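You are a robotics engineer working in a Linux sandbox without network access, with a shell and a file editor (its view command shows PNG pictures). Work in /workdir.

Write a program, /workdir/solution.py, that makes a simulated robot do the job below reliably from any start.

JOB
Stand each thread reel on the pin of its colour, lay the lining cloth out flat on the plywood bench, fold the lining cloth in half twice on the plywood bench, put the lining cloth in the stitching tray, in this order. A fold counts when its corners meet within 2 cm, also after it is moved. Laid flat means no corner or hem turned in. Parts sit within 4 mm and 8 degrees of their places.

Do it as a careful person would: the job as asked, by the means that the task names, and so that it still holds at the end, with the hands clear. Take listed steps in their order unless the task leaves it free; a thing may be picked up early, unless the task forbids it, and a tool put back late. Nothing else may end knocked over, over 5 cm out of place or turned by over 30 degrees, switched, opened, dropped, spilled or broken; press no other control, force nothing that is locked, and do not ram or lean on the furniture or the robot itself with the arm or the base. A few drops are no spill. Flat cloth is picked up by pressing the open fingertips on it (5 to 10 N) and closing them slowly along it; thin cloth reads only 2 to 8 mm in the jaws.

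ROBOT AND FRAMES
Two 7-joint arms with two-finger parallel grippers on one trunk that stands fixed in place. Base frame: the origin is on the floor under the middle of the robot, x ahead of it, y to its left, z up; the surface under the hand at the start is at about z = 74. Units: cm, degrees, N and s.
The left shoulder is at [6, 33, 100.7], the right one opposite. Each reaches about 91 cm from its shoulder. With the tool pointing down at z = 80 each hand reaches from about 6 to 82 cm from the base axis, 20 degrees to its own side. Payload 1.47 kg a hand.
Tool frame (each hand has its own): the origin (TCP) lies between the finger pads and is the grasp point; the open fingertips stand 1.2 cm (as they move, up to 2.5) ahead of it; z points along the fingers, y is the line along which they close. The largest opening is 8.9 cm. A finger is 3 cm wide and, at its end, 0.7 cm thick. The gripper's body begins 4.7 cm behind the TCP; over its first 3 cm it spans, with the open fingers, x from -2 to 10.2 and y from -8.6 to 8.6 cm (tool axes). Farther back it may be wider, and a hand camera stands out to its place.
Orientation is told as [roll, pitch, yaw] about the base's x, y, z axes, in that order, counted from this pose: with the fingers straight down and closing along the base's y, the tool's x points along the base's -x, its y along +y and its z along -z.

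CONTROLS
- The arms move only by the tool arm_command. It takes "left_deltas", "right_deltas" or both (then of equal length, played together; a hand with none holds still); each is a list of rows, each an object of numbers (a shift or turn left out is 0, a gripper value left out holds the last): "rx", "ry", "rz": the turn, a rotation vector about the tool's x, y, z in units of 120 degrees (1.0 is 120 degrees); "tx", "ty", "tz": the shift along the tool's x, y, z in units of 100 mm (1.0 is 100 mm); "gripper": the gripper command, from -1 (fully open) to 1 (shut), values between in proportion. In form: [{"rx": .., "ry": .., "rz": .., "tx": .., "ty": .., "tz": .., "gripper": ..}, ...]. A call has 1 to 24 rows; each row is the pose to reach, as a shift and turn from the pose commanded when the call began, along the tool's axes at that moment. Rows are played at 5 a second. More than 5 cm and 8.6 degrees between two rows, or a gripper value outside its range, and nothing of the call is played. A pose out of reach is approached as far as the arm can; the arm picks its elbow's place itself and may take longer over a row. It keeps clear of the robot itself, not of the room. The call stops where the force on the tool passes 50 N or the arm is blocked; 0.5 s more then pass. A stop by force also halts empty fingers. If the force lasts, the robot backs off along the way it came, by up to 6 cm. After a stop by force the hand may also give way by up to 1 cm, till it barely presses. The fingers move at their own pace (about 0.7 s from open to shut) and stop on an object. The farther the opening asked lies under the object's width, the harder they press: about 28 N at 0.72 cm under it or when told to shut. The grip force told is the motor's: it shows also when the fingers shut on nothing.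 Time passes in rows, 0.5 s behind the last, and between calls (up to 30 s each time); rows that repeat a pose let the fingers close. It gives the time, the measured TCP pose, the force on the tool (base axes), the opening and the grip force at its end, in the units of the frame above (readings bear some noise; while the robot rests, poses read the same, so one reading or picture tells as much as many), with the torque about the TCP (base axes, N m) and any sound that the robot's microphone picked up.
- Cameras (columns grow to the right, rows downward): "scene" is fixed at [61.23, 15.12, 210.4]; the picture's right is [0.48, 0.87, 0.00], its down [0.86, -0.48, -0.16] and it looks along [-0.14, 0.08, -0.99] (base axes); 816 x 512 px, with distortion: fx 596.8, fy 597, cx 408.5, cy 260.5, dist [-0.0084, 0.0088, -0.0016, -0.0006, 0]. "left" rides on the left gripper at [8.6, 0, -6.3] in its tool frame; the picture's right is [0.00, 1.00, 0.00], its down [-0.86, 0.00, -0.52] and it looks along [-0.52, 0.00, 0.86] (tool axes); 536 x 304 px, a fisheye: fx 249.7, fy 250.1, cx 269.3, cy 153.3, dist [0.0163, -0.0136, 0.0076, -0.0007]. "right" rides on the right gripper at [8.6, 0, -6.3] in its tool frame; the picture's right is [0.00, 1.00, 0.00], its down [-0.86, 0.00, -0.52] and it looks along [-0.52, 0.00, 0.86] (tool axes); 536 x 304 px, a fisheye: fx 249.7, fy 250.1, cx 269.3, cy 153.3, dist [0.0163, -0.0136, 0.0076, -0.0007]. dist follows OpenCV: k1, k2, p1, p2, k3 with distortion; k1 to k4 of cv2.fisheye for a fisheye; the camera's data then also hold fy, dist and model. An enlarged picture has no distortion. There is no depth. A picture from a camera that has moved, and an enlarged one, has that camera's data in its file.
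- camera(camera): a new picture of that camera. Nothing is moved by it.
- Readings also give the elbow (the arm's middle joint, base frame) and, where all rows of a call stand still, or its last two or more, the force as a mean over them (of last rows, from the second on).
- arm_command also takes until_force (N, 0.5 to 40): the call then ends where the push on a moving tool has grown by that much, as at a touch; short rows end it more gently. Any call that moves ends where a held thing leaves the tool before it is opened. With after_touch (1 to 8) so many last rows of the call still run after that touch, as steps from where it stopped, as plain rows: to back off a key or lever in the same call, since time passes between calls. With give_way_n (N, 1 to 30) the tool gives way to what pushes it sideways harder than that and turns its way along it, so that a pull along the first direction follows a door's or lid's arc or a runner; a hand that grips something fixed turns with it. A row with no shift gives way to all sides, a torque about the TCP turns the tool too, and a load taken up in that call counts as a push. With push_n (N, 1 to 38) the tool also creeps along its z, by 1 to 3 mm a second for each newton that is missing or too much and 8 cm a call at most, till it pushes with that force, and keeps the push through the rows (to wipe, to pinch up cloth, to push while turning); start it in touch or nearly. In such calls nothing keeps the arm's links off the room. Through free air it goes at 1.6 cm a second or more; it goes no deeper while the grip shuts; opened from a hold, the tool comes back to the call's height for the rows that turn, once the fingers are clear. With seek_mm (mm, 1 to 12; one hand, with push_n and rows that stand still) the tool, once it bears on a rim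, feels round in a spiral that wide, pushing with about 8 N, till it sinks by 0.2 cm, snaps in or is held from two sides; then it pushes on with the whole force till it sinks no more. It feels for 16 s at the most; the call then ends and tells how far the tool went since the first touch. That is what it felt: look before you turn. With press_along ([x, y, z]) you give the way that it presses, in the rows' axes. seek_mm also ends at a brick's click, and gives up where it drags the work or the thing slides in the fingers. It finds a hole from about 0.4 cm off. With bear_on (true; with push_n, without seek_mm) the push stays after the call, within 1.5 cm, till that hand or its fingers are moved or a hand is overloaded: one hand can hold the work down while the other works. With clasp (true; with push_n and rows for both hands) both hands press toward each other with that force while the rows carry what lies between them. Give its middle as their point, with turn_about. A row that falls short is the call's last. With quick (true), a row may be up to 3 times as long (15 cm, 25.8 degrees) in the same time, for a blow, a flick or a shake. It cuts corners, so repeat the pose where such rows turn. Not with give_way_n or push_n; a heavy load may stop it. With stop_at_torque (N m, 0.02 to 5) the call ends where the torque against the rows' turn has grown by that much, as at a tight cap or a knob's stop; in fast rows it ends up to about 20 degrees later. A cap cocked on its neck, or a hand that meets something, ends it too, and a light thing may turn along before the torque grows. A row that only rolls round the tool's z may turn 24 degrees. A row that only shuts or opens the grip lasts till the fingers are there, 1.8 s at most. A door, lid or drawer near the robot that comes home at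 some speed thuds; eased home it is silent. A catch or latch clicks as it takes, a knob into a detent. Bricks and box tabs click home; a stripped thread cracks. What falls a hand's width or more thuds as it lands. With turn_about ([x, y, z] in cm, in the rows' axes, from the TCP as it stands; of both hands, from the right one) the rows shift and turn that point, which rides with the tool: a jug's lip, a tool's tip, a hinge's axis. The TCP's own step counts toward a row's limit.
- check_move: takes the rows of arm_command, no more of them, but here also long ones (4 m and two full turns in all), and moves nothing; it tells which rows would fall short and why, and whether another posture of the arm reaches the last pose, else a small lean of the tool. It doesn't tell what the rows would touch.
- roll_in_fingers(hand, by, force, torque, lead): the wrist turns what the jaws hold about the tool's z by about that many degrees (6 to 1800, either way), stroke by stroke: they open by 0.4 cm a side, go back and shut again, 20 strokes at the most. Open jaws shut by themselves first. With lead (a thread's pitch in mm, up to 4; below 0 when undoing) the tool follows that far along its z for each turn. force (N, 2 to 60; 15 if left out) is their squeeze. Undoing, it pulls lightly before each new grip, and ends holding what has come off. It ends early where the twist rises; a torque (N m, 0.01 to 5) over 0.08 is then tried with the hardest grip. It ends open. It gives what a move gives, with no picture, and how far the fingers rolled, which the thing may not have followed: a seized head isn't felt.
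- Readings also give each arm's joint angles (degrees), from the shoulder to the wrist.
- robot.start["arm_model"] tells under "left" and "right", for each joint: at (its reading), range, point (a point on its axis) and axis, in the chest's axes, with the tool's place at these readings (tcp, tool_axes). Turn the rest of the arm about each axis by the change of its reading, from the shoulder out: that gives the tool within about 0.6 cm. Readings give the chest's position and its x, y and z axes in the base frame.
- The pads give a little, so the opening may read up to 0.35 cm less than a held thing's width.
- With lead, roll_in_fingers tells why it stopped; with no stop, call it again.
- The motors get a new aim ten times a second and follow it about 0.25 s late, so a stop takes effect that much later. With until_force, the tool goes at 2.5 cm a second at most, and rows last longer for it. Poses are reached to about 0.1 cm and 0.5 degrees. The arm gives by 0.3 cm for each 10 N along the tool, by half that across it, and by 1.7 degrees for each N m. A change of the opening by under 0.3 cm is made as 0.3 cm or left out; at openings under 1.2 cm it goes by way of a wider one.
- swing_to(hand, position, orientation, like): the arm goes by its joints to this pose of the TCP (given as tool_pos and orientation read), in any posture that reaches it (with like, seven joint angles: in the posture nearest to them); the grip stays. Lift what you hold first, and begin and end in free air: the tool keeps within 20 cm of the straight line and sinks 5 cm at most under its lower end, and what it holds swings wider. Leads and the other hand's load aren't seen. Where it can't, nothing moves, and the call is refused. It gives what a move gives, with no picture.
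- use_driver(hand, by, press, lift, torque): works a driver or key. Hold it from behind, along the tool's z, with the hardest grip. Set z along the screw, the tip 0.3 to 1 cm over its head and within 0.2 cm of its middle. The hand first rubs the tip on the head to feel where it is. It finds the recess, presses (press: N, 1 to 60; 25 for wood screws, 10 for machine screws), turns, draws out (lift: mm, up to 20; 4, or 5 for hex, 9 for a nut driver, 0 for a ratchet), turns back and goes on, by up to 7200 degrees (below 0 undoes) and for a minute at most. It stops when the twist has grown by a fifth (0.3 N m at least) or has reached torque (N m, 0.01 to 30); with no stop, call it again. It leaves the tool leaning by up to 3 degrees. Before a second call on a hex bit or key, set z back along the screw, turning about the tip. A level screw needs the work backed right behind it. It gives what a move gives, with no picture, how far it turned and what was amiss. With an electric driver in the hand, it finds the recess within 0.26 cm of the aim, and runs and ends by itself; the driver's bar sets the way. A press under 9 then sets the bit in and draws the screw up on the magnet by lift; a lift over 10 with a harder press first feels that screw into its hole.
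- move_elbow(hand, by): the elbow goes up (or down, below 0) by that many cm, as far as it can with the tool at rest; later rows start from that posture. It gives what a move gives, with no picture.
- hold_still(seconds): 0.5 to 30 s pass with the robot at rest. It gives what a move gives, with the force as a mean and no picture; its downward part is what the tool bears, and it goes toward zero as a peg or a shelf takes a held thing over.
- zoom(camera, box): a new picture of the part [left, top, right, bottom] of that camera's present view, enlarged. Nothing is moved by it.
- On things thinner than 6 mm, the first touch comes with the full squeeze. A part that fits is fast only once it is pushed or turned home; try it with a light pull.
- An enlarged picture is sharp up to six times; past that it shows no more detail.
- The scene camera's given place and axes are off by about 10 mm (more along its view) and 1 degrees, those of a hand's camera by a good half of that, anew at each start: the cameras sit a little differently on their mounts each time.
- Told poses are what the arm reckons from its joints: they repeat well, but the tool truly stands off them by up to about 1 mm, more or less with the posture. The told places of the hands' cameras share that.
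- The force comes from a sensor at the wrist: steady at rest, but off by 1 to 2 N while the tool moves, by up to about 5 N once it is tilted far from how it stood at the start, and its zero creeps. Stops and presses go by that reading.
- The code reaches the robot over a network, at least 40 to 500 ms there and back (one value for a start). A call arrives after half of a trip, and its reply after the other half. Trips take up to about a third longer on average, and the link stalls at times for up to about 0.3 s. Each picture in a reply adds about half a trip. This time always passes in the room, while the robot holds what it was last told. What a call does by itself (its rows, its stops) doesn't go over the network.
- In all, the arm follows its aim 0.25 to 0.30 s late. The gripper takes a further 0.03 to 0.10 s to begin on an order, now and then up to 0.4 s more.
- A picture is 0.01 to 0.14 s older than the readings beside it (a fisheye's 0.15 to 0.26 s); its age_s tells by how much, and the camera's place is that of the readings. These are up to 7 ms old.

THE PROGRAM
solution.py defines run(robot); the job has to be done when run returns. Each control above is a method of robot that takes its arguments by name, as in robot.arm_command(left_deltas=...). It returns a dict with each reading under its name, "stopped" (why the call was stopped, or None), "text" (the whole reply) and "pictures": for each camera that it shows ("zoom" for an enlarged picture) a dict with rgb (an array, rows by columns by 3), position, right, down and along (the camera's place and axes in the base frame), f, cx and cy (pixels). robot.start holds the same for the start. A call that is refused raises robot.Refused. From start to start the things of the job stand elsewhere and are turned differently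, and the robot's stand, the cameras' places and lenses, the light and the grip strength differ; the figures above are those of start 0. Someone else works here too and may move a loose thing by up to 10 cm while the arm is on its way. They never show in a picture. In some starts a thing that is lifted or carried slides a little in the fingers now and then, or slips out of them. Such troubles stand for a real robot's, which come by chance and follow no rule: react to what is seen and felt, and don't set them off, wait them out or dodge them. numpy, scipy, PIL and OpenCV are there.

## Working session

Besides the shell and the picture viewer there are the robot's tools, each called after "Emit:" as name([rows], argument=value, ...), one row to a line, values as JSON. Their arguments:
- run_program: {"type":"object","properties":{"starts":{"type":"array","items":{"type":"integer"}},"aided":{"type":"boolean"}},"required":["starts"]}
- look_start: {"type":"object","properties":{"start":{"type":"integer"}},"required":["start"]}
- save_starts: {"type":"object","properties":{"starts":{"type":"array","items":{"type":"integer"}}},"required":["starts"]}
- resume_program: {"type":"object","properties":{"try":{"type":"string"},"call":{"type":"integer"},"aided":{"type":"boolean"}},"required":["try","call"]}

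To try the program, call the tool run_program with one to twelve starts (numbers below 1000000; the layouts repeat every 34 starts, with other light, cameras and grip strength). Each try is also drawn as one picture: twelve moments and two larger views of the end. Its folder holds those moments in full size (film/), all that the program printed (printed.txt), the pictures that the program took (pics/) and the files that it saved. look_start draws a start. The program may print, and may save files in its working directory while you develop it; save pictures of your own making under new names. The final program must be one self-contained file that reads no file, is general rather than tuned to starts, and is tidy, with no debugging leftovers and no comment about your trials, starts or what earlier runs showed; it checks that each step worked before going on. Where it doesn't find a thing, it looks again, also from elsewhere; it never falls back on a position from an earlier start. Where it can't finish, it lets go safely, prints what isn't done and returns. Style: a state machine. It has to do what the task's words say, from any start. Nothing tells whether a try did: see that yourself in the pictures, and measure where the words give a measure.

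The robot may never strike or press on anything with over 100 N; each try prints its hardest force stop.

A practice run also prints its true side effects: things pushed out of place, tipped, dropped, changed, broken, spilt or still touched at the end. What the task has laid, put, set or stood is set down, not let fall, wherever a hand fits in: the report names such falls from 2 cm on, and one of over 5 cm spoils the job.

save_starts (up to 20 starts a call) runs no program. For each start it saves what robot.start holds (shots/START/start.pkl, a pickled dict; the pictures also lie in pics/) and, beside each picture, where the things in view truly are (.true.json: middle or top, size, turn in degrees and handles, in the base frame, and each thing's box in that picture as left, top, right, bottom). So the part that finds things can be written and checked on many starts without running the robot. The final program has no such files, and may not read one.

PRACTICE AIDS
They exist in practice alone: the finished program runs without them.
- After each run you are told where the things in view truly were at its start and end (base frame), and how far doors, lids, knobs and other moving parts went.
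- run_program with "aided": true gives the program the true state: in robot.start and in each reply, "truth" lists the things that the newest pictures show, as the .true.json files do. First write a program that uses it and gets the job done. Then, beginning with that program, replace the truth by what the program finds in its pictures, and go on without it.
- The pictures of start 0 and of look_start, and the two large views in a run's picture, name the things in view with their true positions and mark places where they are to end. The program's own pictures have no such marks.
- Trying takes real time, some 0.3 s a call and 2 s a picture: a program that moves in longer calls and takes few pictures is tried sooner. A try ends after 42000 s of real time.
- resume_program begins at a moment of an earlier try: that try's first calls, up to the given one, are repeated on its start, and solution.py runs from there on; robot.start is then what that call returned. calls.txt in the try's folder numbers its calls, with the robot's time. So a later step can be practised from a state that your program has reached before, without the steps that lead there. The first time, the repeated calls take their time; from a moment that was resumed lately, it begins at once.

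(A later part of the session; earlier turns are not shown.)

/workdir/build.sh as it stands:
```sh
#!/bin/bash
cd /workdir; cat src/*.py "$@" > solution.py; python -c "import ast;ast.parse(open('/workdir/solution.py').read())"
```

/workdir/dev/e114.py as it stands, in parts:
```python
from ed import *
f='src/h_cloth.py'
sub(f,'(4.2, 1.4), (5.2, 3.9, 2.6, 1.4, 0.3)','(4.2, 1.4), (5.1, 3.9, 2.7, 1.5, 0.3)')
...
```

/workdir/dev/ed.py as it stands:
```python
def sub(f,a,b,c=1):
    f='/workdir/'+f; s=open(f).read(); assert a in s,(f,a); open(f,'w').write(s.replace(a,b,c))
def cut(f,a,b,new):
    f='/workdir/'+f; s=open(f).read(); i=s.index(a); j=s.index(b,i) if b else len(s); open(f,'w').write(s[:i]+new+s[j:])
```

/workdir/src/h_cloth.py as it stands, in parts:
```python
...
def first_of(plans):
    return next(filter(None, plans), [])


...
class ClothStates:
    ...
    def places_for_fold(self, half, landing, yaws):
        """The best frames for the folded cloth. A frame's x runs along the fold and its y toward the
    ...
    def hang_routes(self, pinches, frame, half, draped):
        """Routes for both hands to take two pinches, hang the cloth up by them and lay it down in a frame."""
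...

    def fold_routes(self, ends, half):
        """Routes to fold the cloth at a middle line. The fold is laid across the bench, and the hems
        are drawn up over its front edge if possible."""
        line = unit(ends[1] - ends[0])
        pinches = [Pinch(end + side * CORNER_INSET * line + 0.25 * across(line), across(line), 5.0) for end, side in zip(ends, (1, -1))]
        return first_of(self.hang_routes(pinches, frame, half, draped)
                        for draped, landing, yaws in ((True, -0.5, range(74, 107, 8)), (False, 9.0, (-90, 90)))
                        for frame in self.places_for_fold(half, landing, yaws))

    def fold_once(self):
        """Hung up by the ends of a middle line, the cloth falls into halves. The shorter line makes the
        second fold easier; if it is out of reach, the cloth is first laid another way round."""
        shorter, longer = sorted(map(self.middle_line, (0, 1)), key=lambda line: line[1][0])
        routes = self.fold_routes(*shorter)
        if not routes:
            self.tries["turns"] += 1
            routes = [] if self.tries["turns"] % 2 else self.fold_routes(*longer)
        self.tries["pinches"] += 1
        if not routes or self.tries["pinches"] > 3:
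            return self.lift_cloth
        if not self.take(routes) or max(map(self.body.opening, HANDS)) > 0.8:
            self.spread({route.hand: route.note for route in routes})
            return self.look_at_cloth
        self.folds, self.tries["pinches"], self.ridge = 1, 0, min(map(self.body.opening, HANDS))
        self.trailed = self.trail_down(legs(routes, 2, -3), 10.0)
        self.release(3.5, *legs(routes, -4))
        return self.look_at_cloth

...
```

```bash
cd /workdir; cat exp/dbg.py; echo ------; cat exp/quick.py; echo ------; cat exp/x12.py; echo -----; cat dev/seq.py; nproc
```

```text
import time as _time, json as _json, traceback as _tb
np.set_printoptions(precision=2,suppress=True,linewidth=200)
_t0=_time.time()
_log=open('log.txt','w')
_n=[0]
LIMIT=[3300,900]
class _Watchdog(BaseException): pass
_states=[0]; _cloth=[0]
def log(*a,**k): print(*a,file=_log,flush=True,**k)
def truth(b,name): return [t for t in b.readings.get('truth',[]) if t['name']==name]
def cloth_truth(b):
    c=truth(b,'lining cloth')
    return c[0] if c else None
_jl=open('joints.jsonl','w')
_call=Body.call
def _logged(self,control,**a):
    if _time.time()-_t0>LIMIT[0] or _n[0]>LIMIT[1]:
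        log('WATCHDOG'); raise _Watchdog()
    _n[0]+=1; before={h:self.joints(h) for h in HANDS}
    try: r=_call(self,control,**a)
    except self.robot.Refused as e:
        log(f'  #{_n[0]} REFUSED',e); raise
    _jl.write(_json.dumps({'n':_n[0],'control':control,'args':a,**{k:v for k,v in r.items() if k not in('pictures',)}})+'\n'); _jl.flush()
    if control in('camera','zoom'):
        log(f"  #{_n[0]} {control} {a['camera']}")
        for p in r['pictures'].values(): p['n']=_n[0]
        return r
    s=f"  #{_n[0]} [{r.get('time_s',0):.1f}s real {_time.time()-_t0:.0f} cpu {_time.process_time():.0f}] {control[:5]} { {k:v for k,v in a.items() if isinstance(v,(int,float))} or ''}"
    for h in HANDS:
        if h+'_deltas' in a or a.get('hand')==h:
            p=self.pose(h); s+=f" {h[0].upper()} {p.pos} h{p.heading:.0f} l{np.round(p.lean)} w{self.opening(h)} F{self.force(h)} T{np.round(np.array(r[h+'_wrist_torque'])@p.axes,2)}"
            if 'like' in a: s+=f" dq {np.abs(self.joints(h)-before[h]).max():.0f} off {np.abs(self.joints(h)-a['like']).max():.1f}"
    log(s)
    ex=[l for l in r['text'].split('\n') if not l.startswith(('left_','right_','chest','time_s','left joints','right joints','taken','stops so far','hardest'))]
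    if ex: log('       ',' '.join(ex)[:260])
    c=cloth_truth(self)
    if c and _cloth[0] and control=='arm_command': log('      C',' '.join(','.join(map(str,p)) for p in c['own_corners']),c['lies_open'],c['top_z'])
    return r
Body.call=_logged
_enter=Job.enter
def _entered(self,state):
    _states[0]+=1
    if _states[0]>600 or _time.time()-_t0>LIMIT[0]:
        log('WATCHDOG'); raise _Watchdog()
    log('STATE',state.__name__,*([self.colour,self.hand,self.tilt,self.spot] if 'reel' in state.__name__ else []))
    try: nxt=_enter(self,state)
    except (Setback,self.body.robot.Refused) as e:
        log('SETBACK',e); raise
    except Exception:
        log('CRASH',_tb.format_exc()); raise
    if state.__name__=='begin_cloth': _cloth[0]=1
    if state.__name__=='look_at_cloth':
        o=self.cloth; c=cloth_truth(self.body)
        log(f'  LOOK #{_n[0]} area {o.area:.0f} sides {o.sides} uneven {o.unevenness:.1f} folds {self.cloth_steps-1 if self.cloth_steps else None} stuck {self.tries["stuck"]}',c and (c['lies_open'],c['own_corners']))
    if state.__name__ in('survey','begin_cloth'):
        p=self.place
        for c in p.cameras.values(): log('CAM',c.name,c.error)
        log('PLACE',p.corner,p.tray,p.board,p.standing)
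        _json.dump({'cams':{c.name:[c.error.tolist(),c.wood.tolist()] for c in p.cameras.values()},'corner':p.corner.tolist(),'tray':[*p.tray.centre,p.tray.yaw],'board':p.board and [*p.board.centre,p.board.yaw]},open('calib.json','w'))
    if state.__name__=='find_reel': log('  LYING',self.lying,self.place.standing.get(self.colour))
    if self.body.readings.get('truth') and 'reel' in state.__name__ and state.__name__ not in('choose_reel','plan_reel'):
        log('  TRUTH',[(*t['centre'],t['tilt']) for t in truth(self.body,'thread reel')])
    return nxt
Job.enter=_entered
_pinch=Job.pinch
def _pinched(self,grips):
    _pinch(self,grips)
    for h,(p,t) in grips.items(): log(f'  PINCH {h} spot {p.spot} in {bearing(p.sweep):.0f} ridge {not p.anchored} open {p.opening} F {p.force} h{t.heading:.0f} lean {np.round(t.lean)} -> w {self.body.opening(h)}')
    for h,(p,t) in grips.items():
        c=cloth_truth(self.body)
        if isinstance(p,Scoop) and c:
            q=self.body.pose(h); C=np.array(c['own_corners']); r=(C-q.tips)@q.axes
            log(f'  NOTE jaw over {p.overhang:.1f} S {length(C[:,None]-C).max():.1f} up',-r[:,2].round(1),'x',r[:,0].round(1),'y',r[:,1].round(1))
Job.pinch=_pinched
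_trail=Job.trail_down
def _trailed(self,steps,*a):
    h=next(iter(steps[0])); d=steps[-1][h].tips-steps[-5][h].tips
    log(f'  TRAIL hands {len(steps[0])} dir {bearing(d):.0f} run {length(d[:2]):.0f}',*[f'{h} {p.tips} h{p.heading:.0f} l{np.round(p.lean)} hung h{steps[-5][h].heading:.0f} l{np.round(steps[-5][h].lean)}' for h,p in steps[-1].items()])
    return _trail(self,steps,*a)
Job.trail_down=_trailed
_run=run
def run(robot):
    try: _run(robot)
    except _Watchdog: print('WATCHDOG')
------

# practice only: stand the loose reels aside instead of pinning them
def _choose(self):
    p=self.place
    for c in COLOURS:
        if self.tries[c]<8 and (c not in p.standing or p.standing[c][1]<p.board.centre[1]-5):
            self.colour=c; self.tries[c]+=1
            if c not in p.standing: return self.find_reel
            for tilt in GRIP_TILTS:
                if not self.reel_route('left',p.standing[c],tilt,REEL_OPENING): continue
                for x in (52,58,46,64,40):
                    s=at([x,p.board.centre[1]+10],79.6)
                    if min(length(s[:2]-t[:2]) for t in p.standing.values())>5 and self.reel_route('left',s,tilt,REEL_OPENING):
                        self.hand,self.tilt,self.spot='left',tilt,s; return self.take_reel
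            return self.choose_reel
    return self.begin_cloth
_choose.__name__='choose_reel'
Job.choose_reel=_choose
------

LIMIT[:]=[2400,3000]
_look=Job.look_at_cloth
def _look2(self):
    n=_look(self); log('  MISFIT',*[f'{self.misfit(k):.2f}' for k in range(3)],f'bare {self.place.bare(self.cloth.rim).min():.1f}')
    if n is None: log('DONE'); raise _Watchdog()
    return n
_look2.__name__='look_at_cloth'
Job.look_at_cloth=_look2
MOST_SECONDS=9000
-----
import sys,re,glob,numpy as np
N={'lift_cloth':'Li','lay_cloth':'La','fold_once':'F1','fold_again':'F2','draw_back':'B','recover_cloth':'rec','pat_corners':'pat','pat_ends':'pe','pat_in_tray':'pt','stroke_corner':'sk','push_to_edge':'P','put_in_tray':'T'}
def spread(C,n):
    D=np.linalg.norm(C[:,None,:]-C[None],axis=2)
    return min(max(D[0,1],D[2,3]),max(D[0,3],D[1,2])) if n==1 else D.max()
for d in sorted(glob.glob(f'/workdir/runs/{sys.argv[1]}_start*'),key=lambda d:int(d.split('start')[-1])):
    if len(sys.argv)>2 and d.split('start')[-1] not in sys.argv[2:]: continue
    o=[];on=0;look=None
    for l in open(d+'/log.txt'):
        if l.startswith('STATE begin_cloth') or l.startswith('MOMENT'): on=1
        if not on: continue
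        if l.startswith('STATE'):
            n=l.split()[1]
            if n not in('look_at_cloth','begin_cloth'): o.append(N.get(n,n))
        elif l.startswith('  MISFIT'): mis=[float(v) for v in l.split()[1:4]]
        elif l.startswith('  PINCH') and o and o[-1][:2] in('F1','F2','T') : o[-1]+=' w'+l.split()[-1]
        elif l.startswith('  LOOK'):
            m=re.search(r'#(\d+) area (\d+) .*uneven (\S+) folds (\S+) stuck \d+ (.*)',l); t=eval(m[5]); a=int(m[2]); k=0 if a>1000 else 1 if a>620 else 2
            s=f'[#{m[1]} {a}'+(f' m{mis[k]:.1f}' if mis[k]<5 else '')
            if t and mis[k]<5 and k: s+=f' S{spread(np.array(t[1]),k):.1f}'
            o.append(s+']')
        elif l.startswith(('SETBACK','CRASH')): o.append('!'+l.strip()[8:40])
        elif l.startswith('DONE'): o.append('DONE')
    print(d.split('start')[-1],' '.join(o).replace('Li La','L'))
2
```

```bash
cd /workdir; cat src/a_head.py src/f_world.py src/e_outline.py
```

```text
import itertools
import math
from collections import Counter
from contextlib import suppress
from dataclasses import dataclass, replace
from functools import cached_property

import cv2
import numpy as np
from scipy import ndimage
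from scipy.optimize import least_squares
from scipy.spatial.transform import Rotation

HANDS = ("left", "right")
SIDE = {"left": 1.0, "right": -1.0}
OTHER = {"left": "right", "right": "left"}
UP = np.array([0.0, 0.0, 1.0])
MAX_OPENING = 8.9

# Sizes of the things of the job, in cm.
BENCH_Z, BENCH_DEPTH, BENCH_WIDTH = 74.0, 79.0, 116.5
STAND_FRONT = 15.5  # of the robot's own stand, which is as high as the bench
BOARD_HALF, BOARD_THICKNESS = (15.0, 4.0), 0.9
REEL_RADIUS, REEL_HEIGHT, BORE_RADIUS = 1.5, 5.6, 0.46
TRAY_HALF, TRAY_RIM_Z, TRAY_FLOOR_Z = (14.0, 19.0), 77.5, 74.5
TRAY_BAY, TRAY_BAY_HALF = (0.0, -3.5), (13.0, 14.5)
PIN_ROW, PIN_SPACING, PIN_TOP_Z = 14.7, 5.4, 79.5
DISC_RADIUS, DISC_Z = 2.2, 76.0
SEATED_TOP_Z = DISC_Z + REEL_HEIGHT
CLOTH_SIDES, CLOTH_THICKNESS = (37.1, 43.0), 0.2
COLOURS = ("pink", "black", "white", "blue", "yellow")


def unit(v):
    v = np.asarray(v, float)
    return v / np.maximum(np.linalg.norm(v, axis=-1, keepdims=True), 1e-9)


def length(v):
    return np.linalg.norm(np.asarray(v, float), axis=-1)


def wrap(angle):
    return (angle + 180.0) % 360.0 - 180.0


def bearing(v):
    return math.degrees(math.atan2(v[1], v[0]))


def way(angle):
    return np.array([math.cos(math.radians(angle)), math.sin(math.radians(angle))])


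def across(v):
    return np.array([-v[1], v[0]])


def at(xy, z):
    """Points of the plan, put at a height."""
    xy = np.asarray(xy, float)[..., :2]
    return np.concatenate([xy, np.broadcast_to(np.asarray(z, float)[..., None], xy.shape[:-1] + (1,))], -1)


def turning(vector):
    """The matrix of a rotation vector in degrees."""
    return cv2.Rodrigues(np.radians(np.asarray(vector, float)))[0]


def spokes(count):
    angles = np.arange(count) * 2 * np.pi / count
    return np.column_stack([np.cos(angles), np.sin(angles)])


# ---------------------------------------------------------------- the workplace

HAND_CAMERA, HAND_CAMERA_AIM = np.array([8.6, 0.0, -6.3]), unit([-0.42, 0.0, 0.91])
TRAVEL_Z, SHELF_Z = 91.0, 116.0


class Workplace:
    """What is known of the bench and the things on it, and the ways to look at them."""

    def __init__(self, body):
        self.body = body
        pictures = body.robot.start["pictures"]
        self.cameras = {name: Camera(name, pictures[name]) for name in ("scene", *HANDS)}
        self.first_views = [self.view(name, pictures[name]) for name in self.cameras]
        self.corner = find_bench(self.first_views)
        self.doubt = 2.0
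        self.tray = self.board = None
        self.standing, self.seated, self.heap = {}, set(), []
        self.parkings = {}

    @property
    def bounds(self):
        return self.corner, self.corner + [BENCH_DEPTH, BENCH_WIDTH]

    def pin(self, colour):
        return self.tray.place(PINS[COLOURS.index(colour)])

    def seat(self, colour):
        """Where the top of a reel is on its pin."""
        return at(self.pin(colour), SEATED_TOP_Z)

    def reel_tops(self, but=None):
        tops = {**self.standing, **{colour: self.seat(colour) for colour in self.seated}}
        return [top for colour, top in tops.items() if colour != but]

    def ground(self, xy):
        """The height of what a reel stands on at a place."""
        if (np.abs(self.tray.local(xy)) < TRAY_HALF).all():
            return DISC_Z if self.tray.local(xy)[1] > PIN_ROW - 3.4 else TRAY_FLOOR_Z
        on_board = self.board and (np.abs(self.board.local(xy)) < BOARD_HALF).all()
        return BENCH_Z + BOARD_THICKNESS if on_board else BENCH_Z

    def furniture(self):
        """The walls along the bench's left and far edges, the shelf on struts over its far right
        corner, the robot's own stand and all that is behind it."""
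        (_, right), (far, left) = self.bounds
        return [block((50.0, left + 50.3), (200.0, 50.0), rounding=self.doubt),
                block((far + 50.0, 0.0), (50.0, 200.0), rounding=self.doubt),
                block((far, right), (28.5, 35.0), 130.0, 113.5, rounding=self.doubt),
                *[block((far, right + aside), (out, 1.0), 130.0, low, rounding=self.doubt)
                  for aside in (3.2, 31.7) for out, low in ((8.0, 103.0), (15.0, 107.0), (22.0, 110.5))],
                block((0.0, 0.0), (STAND_FRONT, 48.0), BENCH_Z),
                block((-5.0, 0.0), rounding=3.0),
                block((-67.0, 0.0), (50.0, 200.0))]

    def blocks(self, but=None):
        """All that the hands must keep off, but for one reel."""
        blocks = self.furniture() + self.heap
        blocks += [block(top, top=top[2], rounding=REEL_RADIUS) for top in self.reel_tops(but)]
        blocks += [block(pin, top=PIN_TOP_Z, rounding=0.3) for pin in self.tray.place(PINS)] + self.board_blocks()
        x, y = np.subtract(TRAY_HALF, 0.5)
        for middle, half in (((x, 0), (0, y)), ((-x, 0), (0, y)), ((0, -y), (x, 0)), ((0, y), (x, 0))):
            blocks.append(block(self.tray.place(middle), half, TRAY_RIM_Z, yaw=self.tray.yaw, rounding=0.5))
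        return blocks + [block(self.pin("white"), (x, 3.4), DISC_Z, yaw=self.tray.yaw)]

    def board_blocks(self):
        board = self.board
        return [block(board.centre, BOARD_HALF, BENCH_Z + BOARD_THICKNESS, yaw=board.yaw)] if board else []

    def bare(self, points, margin=0.5):
        """How far points of the bench are from its front edge, the board, and a margin round the tray."""
        blocks = [block(self.tray.centre, TRAY_HALF, yaw=self.tray.yaw, rounding=margin), *self.board_blocks()]
        return np.minimum(gaps(at(points, BENCH_Z / 2), blocks), points[..., 0] - self.corner[0])

    def in_tray(self, points):
        return (np.abs(self.tray.local(points) - TRAY_BAY) < np.add(TRAY_BAY_HALF, 0.5)).all()

    def overall(self, height=86.0):
        """The furniture, and a layer over the whole bench that covers whatever may be on it."""
        return self.furniture() + [block(np.mean(self.bounds, 0), (BENCH_DEPTH / 2, BENCH_WIDTH / 2), height)]

    def go(self, route):
        self.body.travel(route, self.overall())

    def view(self, name, picture):
        body = self.body
        arms = [body.arm[h].balls(body.joints(h)[None], body.opening(h)) for h in HANDS]
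        return View(self.cameras[name], picture, [ball for middles, radii in arms for ball in zip(middles[0], radii)])

    def look(self, name):
        return self.view(name, self.body.call("camera", camera=name)["pictures"][name])

    def look_closer(self, points):
        """An enlarged picture of the scene that covers some points."""
        whole = self.first_views[0]
        pixels = whole.pixels(points, anywhere=True).reshape(-1, 2)
        low = np.clip(pixels.min(0), 0, whole.size - 60)
        box = [int(v) for v in (*low, *np.clip(pixels.max(0), low + 60, whole.size))]
        return self.view("scene", self.body.call("zoom", camera="scene", box=box)["pictures"]["zoom"])

    def nearer_hand(self, point):
        return min(HANDS, key=lambda hand: length(point[:2] - self.body.arm[hand].shoulder[:2]))

    def look_at(self, hand, target, turn=0.0, tilt=25.0, distance=28.0):
        """Points a hand's camera at a target, as nearly from the asked side as the arm can."""
        outward = self.body.arm[hand].outward(target)
        options = []
        for t, lean, far in itertools.product(range(-100, 101, 20), (0, 12, 25, 40, 55), (0, 5, 12)):
            pose = Pose.tilted(target, outward + t, lean)
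            pose = pose.shifted(-pose.axes @ (HAND_CAMERA + (distance + far) * HAND_CAMERA_AIM))
            behind = max(0.0, self.corner[0] - pose.pos[0])
            options.append((abs(t - turn) + abs(lean - tilt) + 4 * far + 10 * behind, [pose]))
        self.go(self.body.best_route(hand, options, MAX_OPENING, self.overall()))
        return self.look(hand)

    def parking(self, hand):
        """A place on a hand's own side, out of the other's way and the scene camera's view."""
        if (hand, self.doubt) not in self.parkings:
            arm, options = self.body.arm[hand], []
            for facing, reach, z in itertools.product(range(-20, 61, 10), (25, 30, 36), (95, 101)):
                pos = at(arm.shoulder[:2] + reach * way(SIDE[hand] * facing), z)
                options.append((2 * abs(reach - 30) - z / 3 - facing, [Pose.tilted(pos, SIDE[hand] * (facing - 15))]))
            lane = Grid(self.corner + [2.0, 20.0], self.corner + [50.0, 97.0], 1.5).points(BENCH_Z)

            def price(route):
                middles, radii = arm.balls(route.postures, PINCH_OPENING)
                view = View(self.cameras["scene"], self.first_views[0].picture, zip(middles[0], radii))
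                return route.price + 3 * view.hidden(lane).sum()

            routes = self.body.routes(hand, options, MAX_OPENING, self.overall())
            self.parkings[hand, self.doubt] = min(routes, key=lambda route: (route.room < 0, price(route)))
        return self.parkings[hand, self.doubt]

    def park(self, hand):
        route = self.parking(hand)
        if length(self.body.pose(hand).pos - route.keys[0].pos) > 1.0:
            self.go(route)

    def loose_tops(self, view, reach=200.0):
        """The reel tops over the bench in a view but for those at the pins, which a pin on a pale disc may feign."""
        low, high = np.clip(view.position[:2] + [[-reach], [reach]], *self.bounds)
        pins = self.tray.place(PINS)
        return [(top, colour) for top, colour in find_reel_tops(view, low - 1.0, high + 1.0)
                if length(pins - view.slid(top, DISC_Z)[:2]).min() > DISC_RADIUS
                and length(pins - view.slid(top, SEATED_TOP_Z)[:2]).min() > REEL_RADIUS]

    def calibrate(self, views):
        """Adjusts the cameras and the places of tray and reels till all their lines of sight meet."""
        tops = [(view, top, colour) for view in views for top, colour in self.loose_tops(view)]
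        named = [(top, colour) for view, top, colour in tops if colour and length(top - view.position) < 70.0]
        reels = {colour: np.median([top for top, c in named if c == colour], 0) for _, colour in named}
        sightings = []
        for view in views:
            tray = find_tray(view, self.tray.centre - 30.0, self.tray.centre + 30.0)
            seen = {COLOURS.index(colour): disc for colour, disc in (find_discs(view, tray) if tray else {}).items()}
            for k, guess in enumerate(reels.values(), len(PINS)):
                near = min((top for v, top, _ in tops if v is view), key=lambda t: length(t - guess), default=guess + 9)
                if length(near - guess) < (4.5 if view.camera.name == "scene" else 3.0):
                    seen[k] = near
            if seen:
                sightings.append((view, list(seen), view.pixels(list(seen.values()), anywhere=True)))
        doubts = np.concatenate([camera.doubt for camera in self.cameras.values()])

        def misses(unknowns, heights, height_doubt, tolerance):
            errors, tray, places = np.split(unknowns, [len(doubts), len(doubts) + 3])
            for camera, error in zip(self.cameras.values(), errors.reshape(3, -1)):
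                camera.error = error
            self.tray, self.standing = Frame(tray[:2], tray[2]), dict(zip(reels, places.reshape(-1, 3)))
            marks = np.vstack([at(self.tray.place(PINS), DISC_Z), places.reshape(-1, 3)])
            off = np.vstack([view.pixels(marks[seen], anywhere=True) - pixels for view, seen, pixels in sightings]) / 0.5
            off /= np.sqrt(1 + length(off) / tolerance + (length(off) / (3 * tolerance)) ** 2)[:, None]
            return np.concatenate([errors / doubts, (places[2::3] - heights) / height_doubt, off.ravel()])

        unknowns = np.concatenate([0 * doubts, self.tray.centre, [self.tray.yaw], *reels.values()])
        for height_doubt, tolerance in ((0.5, 20.0), (0.03, 3.0)):
            heights = np.array([self.ground(self.standing.get(c, reels[c])) + REEL_HEIGHT for c in reels])
            unknowns = least_squares(misses, unknowns, args=(heights, height_doubt, tolerance), max_nfev=10).x
            misses(unknowns, heights, height_doubt, tolerance)
            self.board = find_board([v for v in views if v.camera.name != "right"], *self.bounds, self.tray)
        self.corner, self.doubt = find_front(views[-1], find_bench(self.first_views + views[-1:])), 0.0

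    def fit_tray(self, middles):
        """Moves the tray so that its pins are under the middles of their colours."""
        if middles:
            own = np.array([PINS[COLOURS.index(colour)] for colour in middles])
            seen = np.array(list(middles.values()))[:, :2]
            yaw = bearing((own[:, 0] - own[:, 0].mean()) @ seen) if len(middles) > 2 else self.tray.yaw
            self.tray = Frame(seen.mean(0) - Frame(np.zeros(2), yaw).place(own.mean(0)), yaw)

    def note_tray(self, view):
        """Brings the tray's place up to date. Returns the free discs and the seated tops that show."""
        def marks(tray):
            tops = find_seated(view, tray)
            discs = {c: middle for c, middle in find_discs(view, tray).items() if c not in self.seated | set(tops)}
            return len(discs) + len(tops), tray, discs, tops

        found = marks(self.tray)
        if found[0] < 3:
            middle = self.pin("white")
            rough = find_tray(view, middle - 28.0, middle + 28.0, self.seated, self.tray.yaw + np.arange(-60, 61, 2))
            found = max(found, marks(rough or self.tray), key=lambda option: option[0])
        _, self.tray, discs, tops = found
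        self.fit_tray({**discs, **tops})
        return discs, tops

    def note_board(self, view):
        board = self.board and find_board([view], *self.bounds, self.tray)
        if board and 1.5 < length(board.centre - self.board.centre) < 12.0:
            self.board = board

    def note_reels(self, view):
        """Brings the places of the standing reels in a hand's view up to date. Returns their colours."""
        seen = set()
        for top, colour in self.loose_tops(view, 26.0):
            z = self.ground(top) + REEL_HEIGHT
            if gaps(at(top, BENCH_Z), self.heap) > 2.0 or top[2] < z + 0.7:
                top = view.slid(top, z)
            lost = set(COLOURS) - self.seated - set(self.standing)
            known = [c for c, old in self.standing.items() if length((top - old)[:2]) < 2.4]
            if known and colour not in lost:
                colour = known[0]
            elif len(lost) == 1 and not colour:
                colour, = lost
            if colour and colour not in self.seated | seen:
                self.standing = {c: old for c, old in self.standing.items() if c not in known} | {colour: top}
                seen.add(colour)
        return seen

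    def note_heap(self, view):
        """Covers the cloth with blocks that grow higher toward its middle."""
        grid = Grid(*self.bounds, 0.5)
        inside = ndimage.distance_transform_edt(largest_patch(cloth_share(view.tones_at(grid.points(76.0))) > 0.5))
        cells = np.argwhere(inside[::7, ::7] > 1) * 7
        self.heap = [block(grid.place(cell), top=min(83.0, 77.5 + 0.6 * inside[tuple(cell)]), rounding=2.0)
                     for cell in cells]

    def cloth_outline(self):
        """The cloth as the scene camera sees it, or a hand's where the shelf is in the way."""
        with suppress(NoWay):
            self.park("left")
        for hand in reversed(HANDS):
            self.park(hand)
        grid = Grid(self.bounds[0] - 4.0, self.bounds[1], 0.5)
        points = grid.points(BENCH_Z)
        scene = self.look("scene")
        self.note_tray(scene)
        self.note_board(scene)
        points = points[largest_patch(cloth_share(scene.tones_at(points)) > 0.5)]
        if not len(points):
            raise Setback("the lining cloth is not to be seen")
        around, middle = points[::5, None] + at(4.0 * spokes(8), 0.0), points.mean(0)
        z = self.ground(middle) + CLOTH_THICKNESS
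        if self.in_tray(middle) and gaps(scene.slid(around, SHELF_Z), self.furniture()).min() < 0:
            bay = at(self.tray.place(TRAY_BAY), z)
            return Outline(self.look_at(self.nearer_hand(bay), bay, tilt=12.0, distance=38.0), bay - 26.0, bay + 26.0, z)
        return Outline(self.look_closer(around), points.min(0) - 4.0, points.max(0) + 4.0, z)


# ---------------------------------------------------------------- seeing the cloth

def cloth_share(seen):
    """From 0 beside the red cloth to 1 on it; a half on its edge."""
    return np.nan_to_num(np.clip(seen[..., 1] / 0.84, 0, 1) * (seen[..., 2] < 0.17 + 0.25 * seen[..., 1]))


def largest_patch(mask):
    labels, count = ndimage.label(ndimage.binary_opening(mask, iterations=2))
    if not count:
        return labels > 0
    patch = labels == 1 + np.bincount(labels.ravel())[1:].argmax()
    return ndimage.binary_fill_holes(ndimage.binary_dilation(patch, iterations=3, mask=mask))


def fit_line(points):
    """A point of the line through points, its way from first to last, and how far they stray from it."""
    middle = points.mean(0)
    _, spread, axes = np.linalg.svd(points - middle, full_matrices=False)
    return middle, axes[0] * np.sign(axes[0] @ (points[-1] - points[0]) + 1e-9), spread[1] / math.sqrt(len(points))


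def crossing(a, a_way, b, b_way):
    return a + a_way * ((b - a) @ across(b_way)) / (a_way @ across(b_way) + 1e-9)


@dataclass
class Tip:
    """A point of the cloth's outline that juts out. ways: along the outline, ahead and back.
    corner: where these would meet. quality: from 0 to 1, how much it looks like a free corner of the cloth."""
    index: int
    point: np.ndarray
    ways: tuple
    corner: np.ndarray
    quality: float


class Outline:
    """The cloth as a view shows it in the plan. rim: points around it, anticlockwise, STEP apart."""

    STEP = 0.25

    def __init__(self, view, low, high, z=BENCH_Z + CLOTH_THICKNESS):
        self.grid = Grid(low, high, 0.125)
        seen = cv2.GaussianBlur(np.nan_to_num(view.tones_at(self.grid.points(z))), (0, 0), 0.8)
        self.mask = largest_patch(cloth_share(seen) > 0.5)
        self.area = self.mask.sum() * self.grid.cell ** 2
        if self.area < 60.0:
            raise Setback("the lining cloth is not to be seen")
        contours, _ = cv2.findContours(self.mask.astype(np.uint8), cv2.RETR_EXTERNAL, cv2.CHAIN_APPROX_NONE)
        rim = ndimage.gaussian_filter1d(self.grid.place(max(contours, key=len)[:, 0, ::-1]), 1.0, axis=0, mode="wrap")
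        run = np.concatenate([[0.0], np.cumsum(length(np.diff(rim, axis=0)))])
        self.rim = np.column_stack([np.interp(np.arange(0.0, run[-1], self.STEP), run, line) for line in rim.T])
        self.depth = ndimage.distance_transform_edt(self.mask) * self.grid.cell
        lightness = seen[..., 0]
        self.creases = np.abs(cv2.GaussianBlur(lightness, (0, 0), 1.0) - cv2.GaussianBlur(lightness, (0, 0), 3.0))

    def inner_edges(self, inset=2.0):
        """The points inside the rim where a hem or a sharp fold shows."""
        return self.grid.place(np.argwhere((self.creases > 0.03) & (self.depth > inset)))

    def turned_back(self, corners=()):
        """Whether long edges show inside the rim, or short ones near some corners."""
        near = [(length(self.inner_edges(1.0) - corner) < 5.0).sum() for corner in corners]
        return max([len(self.inner_edges()) / 12, *near]) * self.grid.cell ** 2 > 0.5

    def stretch(self, index, start, end):
        """The rim's points between two distances along it from a point."""
        steps = np.linspace(start, end, round(abs(end - start) / self.STEP) + 1) / self.STEP
        return self.rim[(index + np.round(steps).astype(int)) % len(self.rim)]

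    @cached_property
    def tips(self):
        ahead, back = unit(np.roll(self.rim, -8, 0) - self.rim), unit(self.rim - np.roll(self.rim, 8, 0))
        turn = np.degrees(np.arctan2((across(back.T).T * ahead).sum(1), (back * ahead).sum(1)))
        return [self.tip(k) for k in np.flatnonzero((turn > 30) & (turn == ndimage.maximum_filter1d(turn, 21, mode="wrap")))]

    def tip(self, index):
        (a, ahead, a_stray), (b, back, b_stray) = (fit_line(self.stretch(index, 0.75 * s, 5.0 * s)) for s in (1, -1))
        point = self.rim[index]
        angle = (bearing(back) - bearing(ahead)) % 360
        corner = crossing(a, ahead, b, back)
        blunt = length(corner - point)
        inside = point + Grid((0.0, 0.0), (6.0, 6.0), 0.25).points(0.0)[..., :2] @ np.array([ahead, back])
        inside = inside[self.grid.read(self.depth, inside) > 0.9]
        creased = np.mean(self.grid.read(self.creases, inside) > 0.02) if len(inside) else 1.0
        quality = (np.interp(angle, (15, 50, 78, 100, 125, 160), (0.5, 0.8, 1.0, 1.0, 0.3, 0.1))
                   * np.interp(blunt, (0.4, 1.2), (1.0, 0.5))
                   * np.interp(a_stray + b_stray, (0.08, 0.3), (1.0, 0.6))
                   * np.interp(creased, (0.02, 0.3), (1.0, 0.6)))
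        return Tip(index, point, (ahead, back), corner if blunt < 1.5 else point, float(quality))

    def worth(self, a, b):
        """How likely it is that the cloth falls open when it hangs from two tips: most of all if
        a whole edge runs from the one to the other."""
        apart = length(a.point - b.point)
        run = self.STEP * min((a.index - b.index) % len(self.rim), (b.index - a.index) % len(self.rim))
        whole = max(np.interp(run - side, (-9.0, -1.0, 1.0, 5.0), (0.0, 1.0, 1.0, 0.0)) * weight
                    for side, weight in zip(CLOTH_SIDES, (1.0, 0.85)))
        straight = np.interp(apart / run, (0.82, 0.95, 0.99), (0.0, 0.8, 1.0))
        return (a.quality + b.quality + min(a.quality, b.quality)) * (0.4 + whole * straight) * min(apart / 32.0, 1.0)

    @cached_property
    def corners(self):
        """Those of the four-sided figure that fits the rim, anticlockwise."""
        corners = cv2.boxPoints(cv2.minAreaRect(self.rim.astype(np.float32))).astype(float)
        for tolerance in (3.0, 1.0):
            sides = []
            for a, b in zip(corners, np.roll(corners, -1, 0)):
                along, off = Frame(a, bearing(b - a)).local(self.rim).T
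                near = (np.abs(off) < tolerance) & (along > tolerance) & (along < length(b - a) - tolerance)
                sides.append(fit_line(self.rim[near])[:2] if near.sum() > 20 else (a, unit(b - a)))
            corners = np.array([crossing(*sides[k - 1], *sides[k]) for k in range(4)])
        return corners

    @property
    def sides(self):
        return length(np.roll(self.corners, -1, 0) - self.corners)

    @property
    def bluntness(self):
        """How far the rim stays from each corner of its figure."""
        return length(self.rim[:, None] - self.corners).min(0)

    @property
    def unevenness(self):
        """How far the rim and its figure are apart at the most."""
        figure = self.corners.astype(np.float32)
        return max(*self.bluntness, *(abs(cv2.pointPolygonTest(figure, tuple(point), True)) for point in self.rim[::2]))
```

```bash
cd /workdir/dev; cat > e115.py <<'EOF'
from ed import *
f='src/h_cloth.py'
sub(f,'''    def fold_routes(self, ends, half):
        """Routes to fold the cloth at a middle line. The fold is laid across the bench, and the hems
        are drawn up over its front edge if possible."""''','''    def fold_routes(self, ends, half, draped):
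        """Routes to fold the cloth at a middle line. The fold is laid across the bench; draped, which is
        best, the hems are drawn up over its front edge."""''')
sub(f,'''        return first_of(self.hang_routes(pinches, frame, half, draped)
                        for draped, landing, yaws in ((True, -0.5, range(74, 107, 8)), (False, 9.0, (-90, 90)))
                        for frame in self.places_for_fold(half, landing, yaws))''','''        frames = self.places_for_fold(half, -0.5, range(74, 107, 8)) if draped else self.places_for_fold(half, 9.0, (-90, 90))
        return first_of(self.hang_routes(pinches, frame, half, draped) for frame in frames)''')
sub(f,'''        shorter, longer = sorted(map(self.middle_line, (0, 1)), key=lambda line: line[1][0])
        routes = self.fold_routes(*shorter)
        if not routes:
            self.tries["turns"] += 1
            routes = [] if self.tries["turns"] % 2 else self.fold_routes(*longer)''','''        lines = sorted(map(self.middle_line, (0, 1)), key=lambda line: line[1][0])
        routes = self.fold_routes(*lines[0], True)
        self.tries["turns"] += not routes
        if not routes and self.tries["turns"] % 2 == 0:
            routes = first_of(self.fold_routes(*line, draped) for draped in (True, False) for line in lines)''')
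EOF
PYTHONPATH=. python e115.py; cd ..; ./build.sh; python -m pyflakes solution.py | head; sed -i 's/LIMIT\[:\]=\[2400,3000\]/LIMIT[:]=[1900,3000]/' exp/x12.py; ./build.sh exp/dbg.py exp/quick.py exp/x12.py; rm -rf old/src_114; cp -r src old/src_114; grep -n "LIMIT\[:\]" solution.py
```

```text
2786:LIMIT[:]=[1900,3000]
python3.13: No module named pyflakes
```

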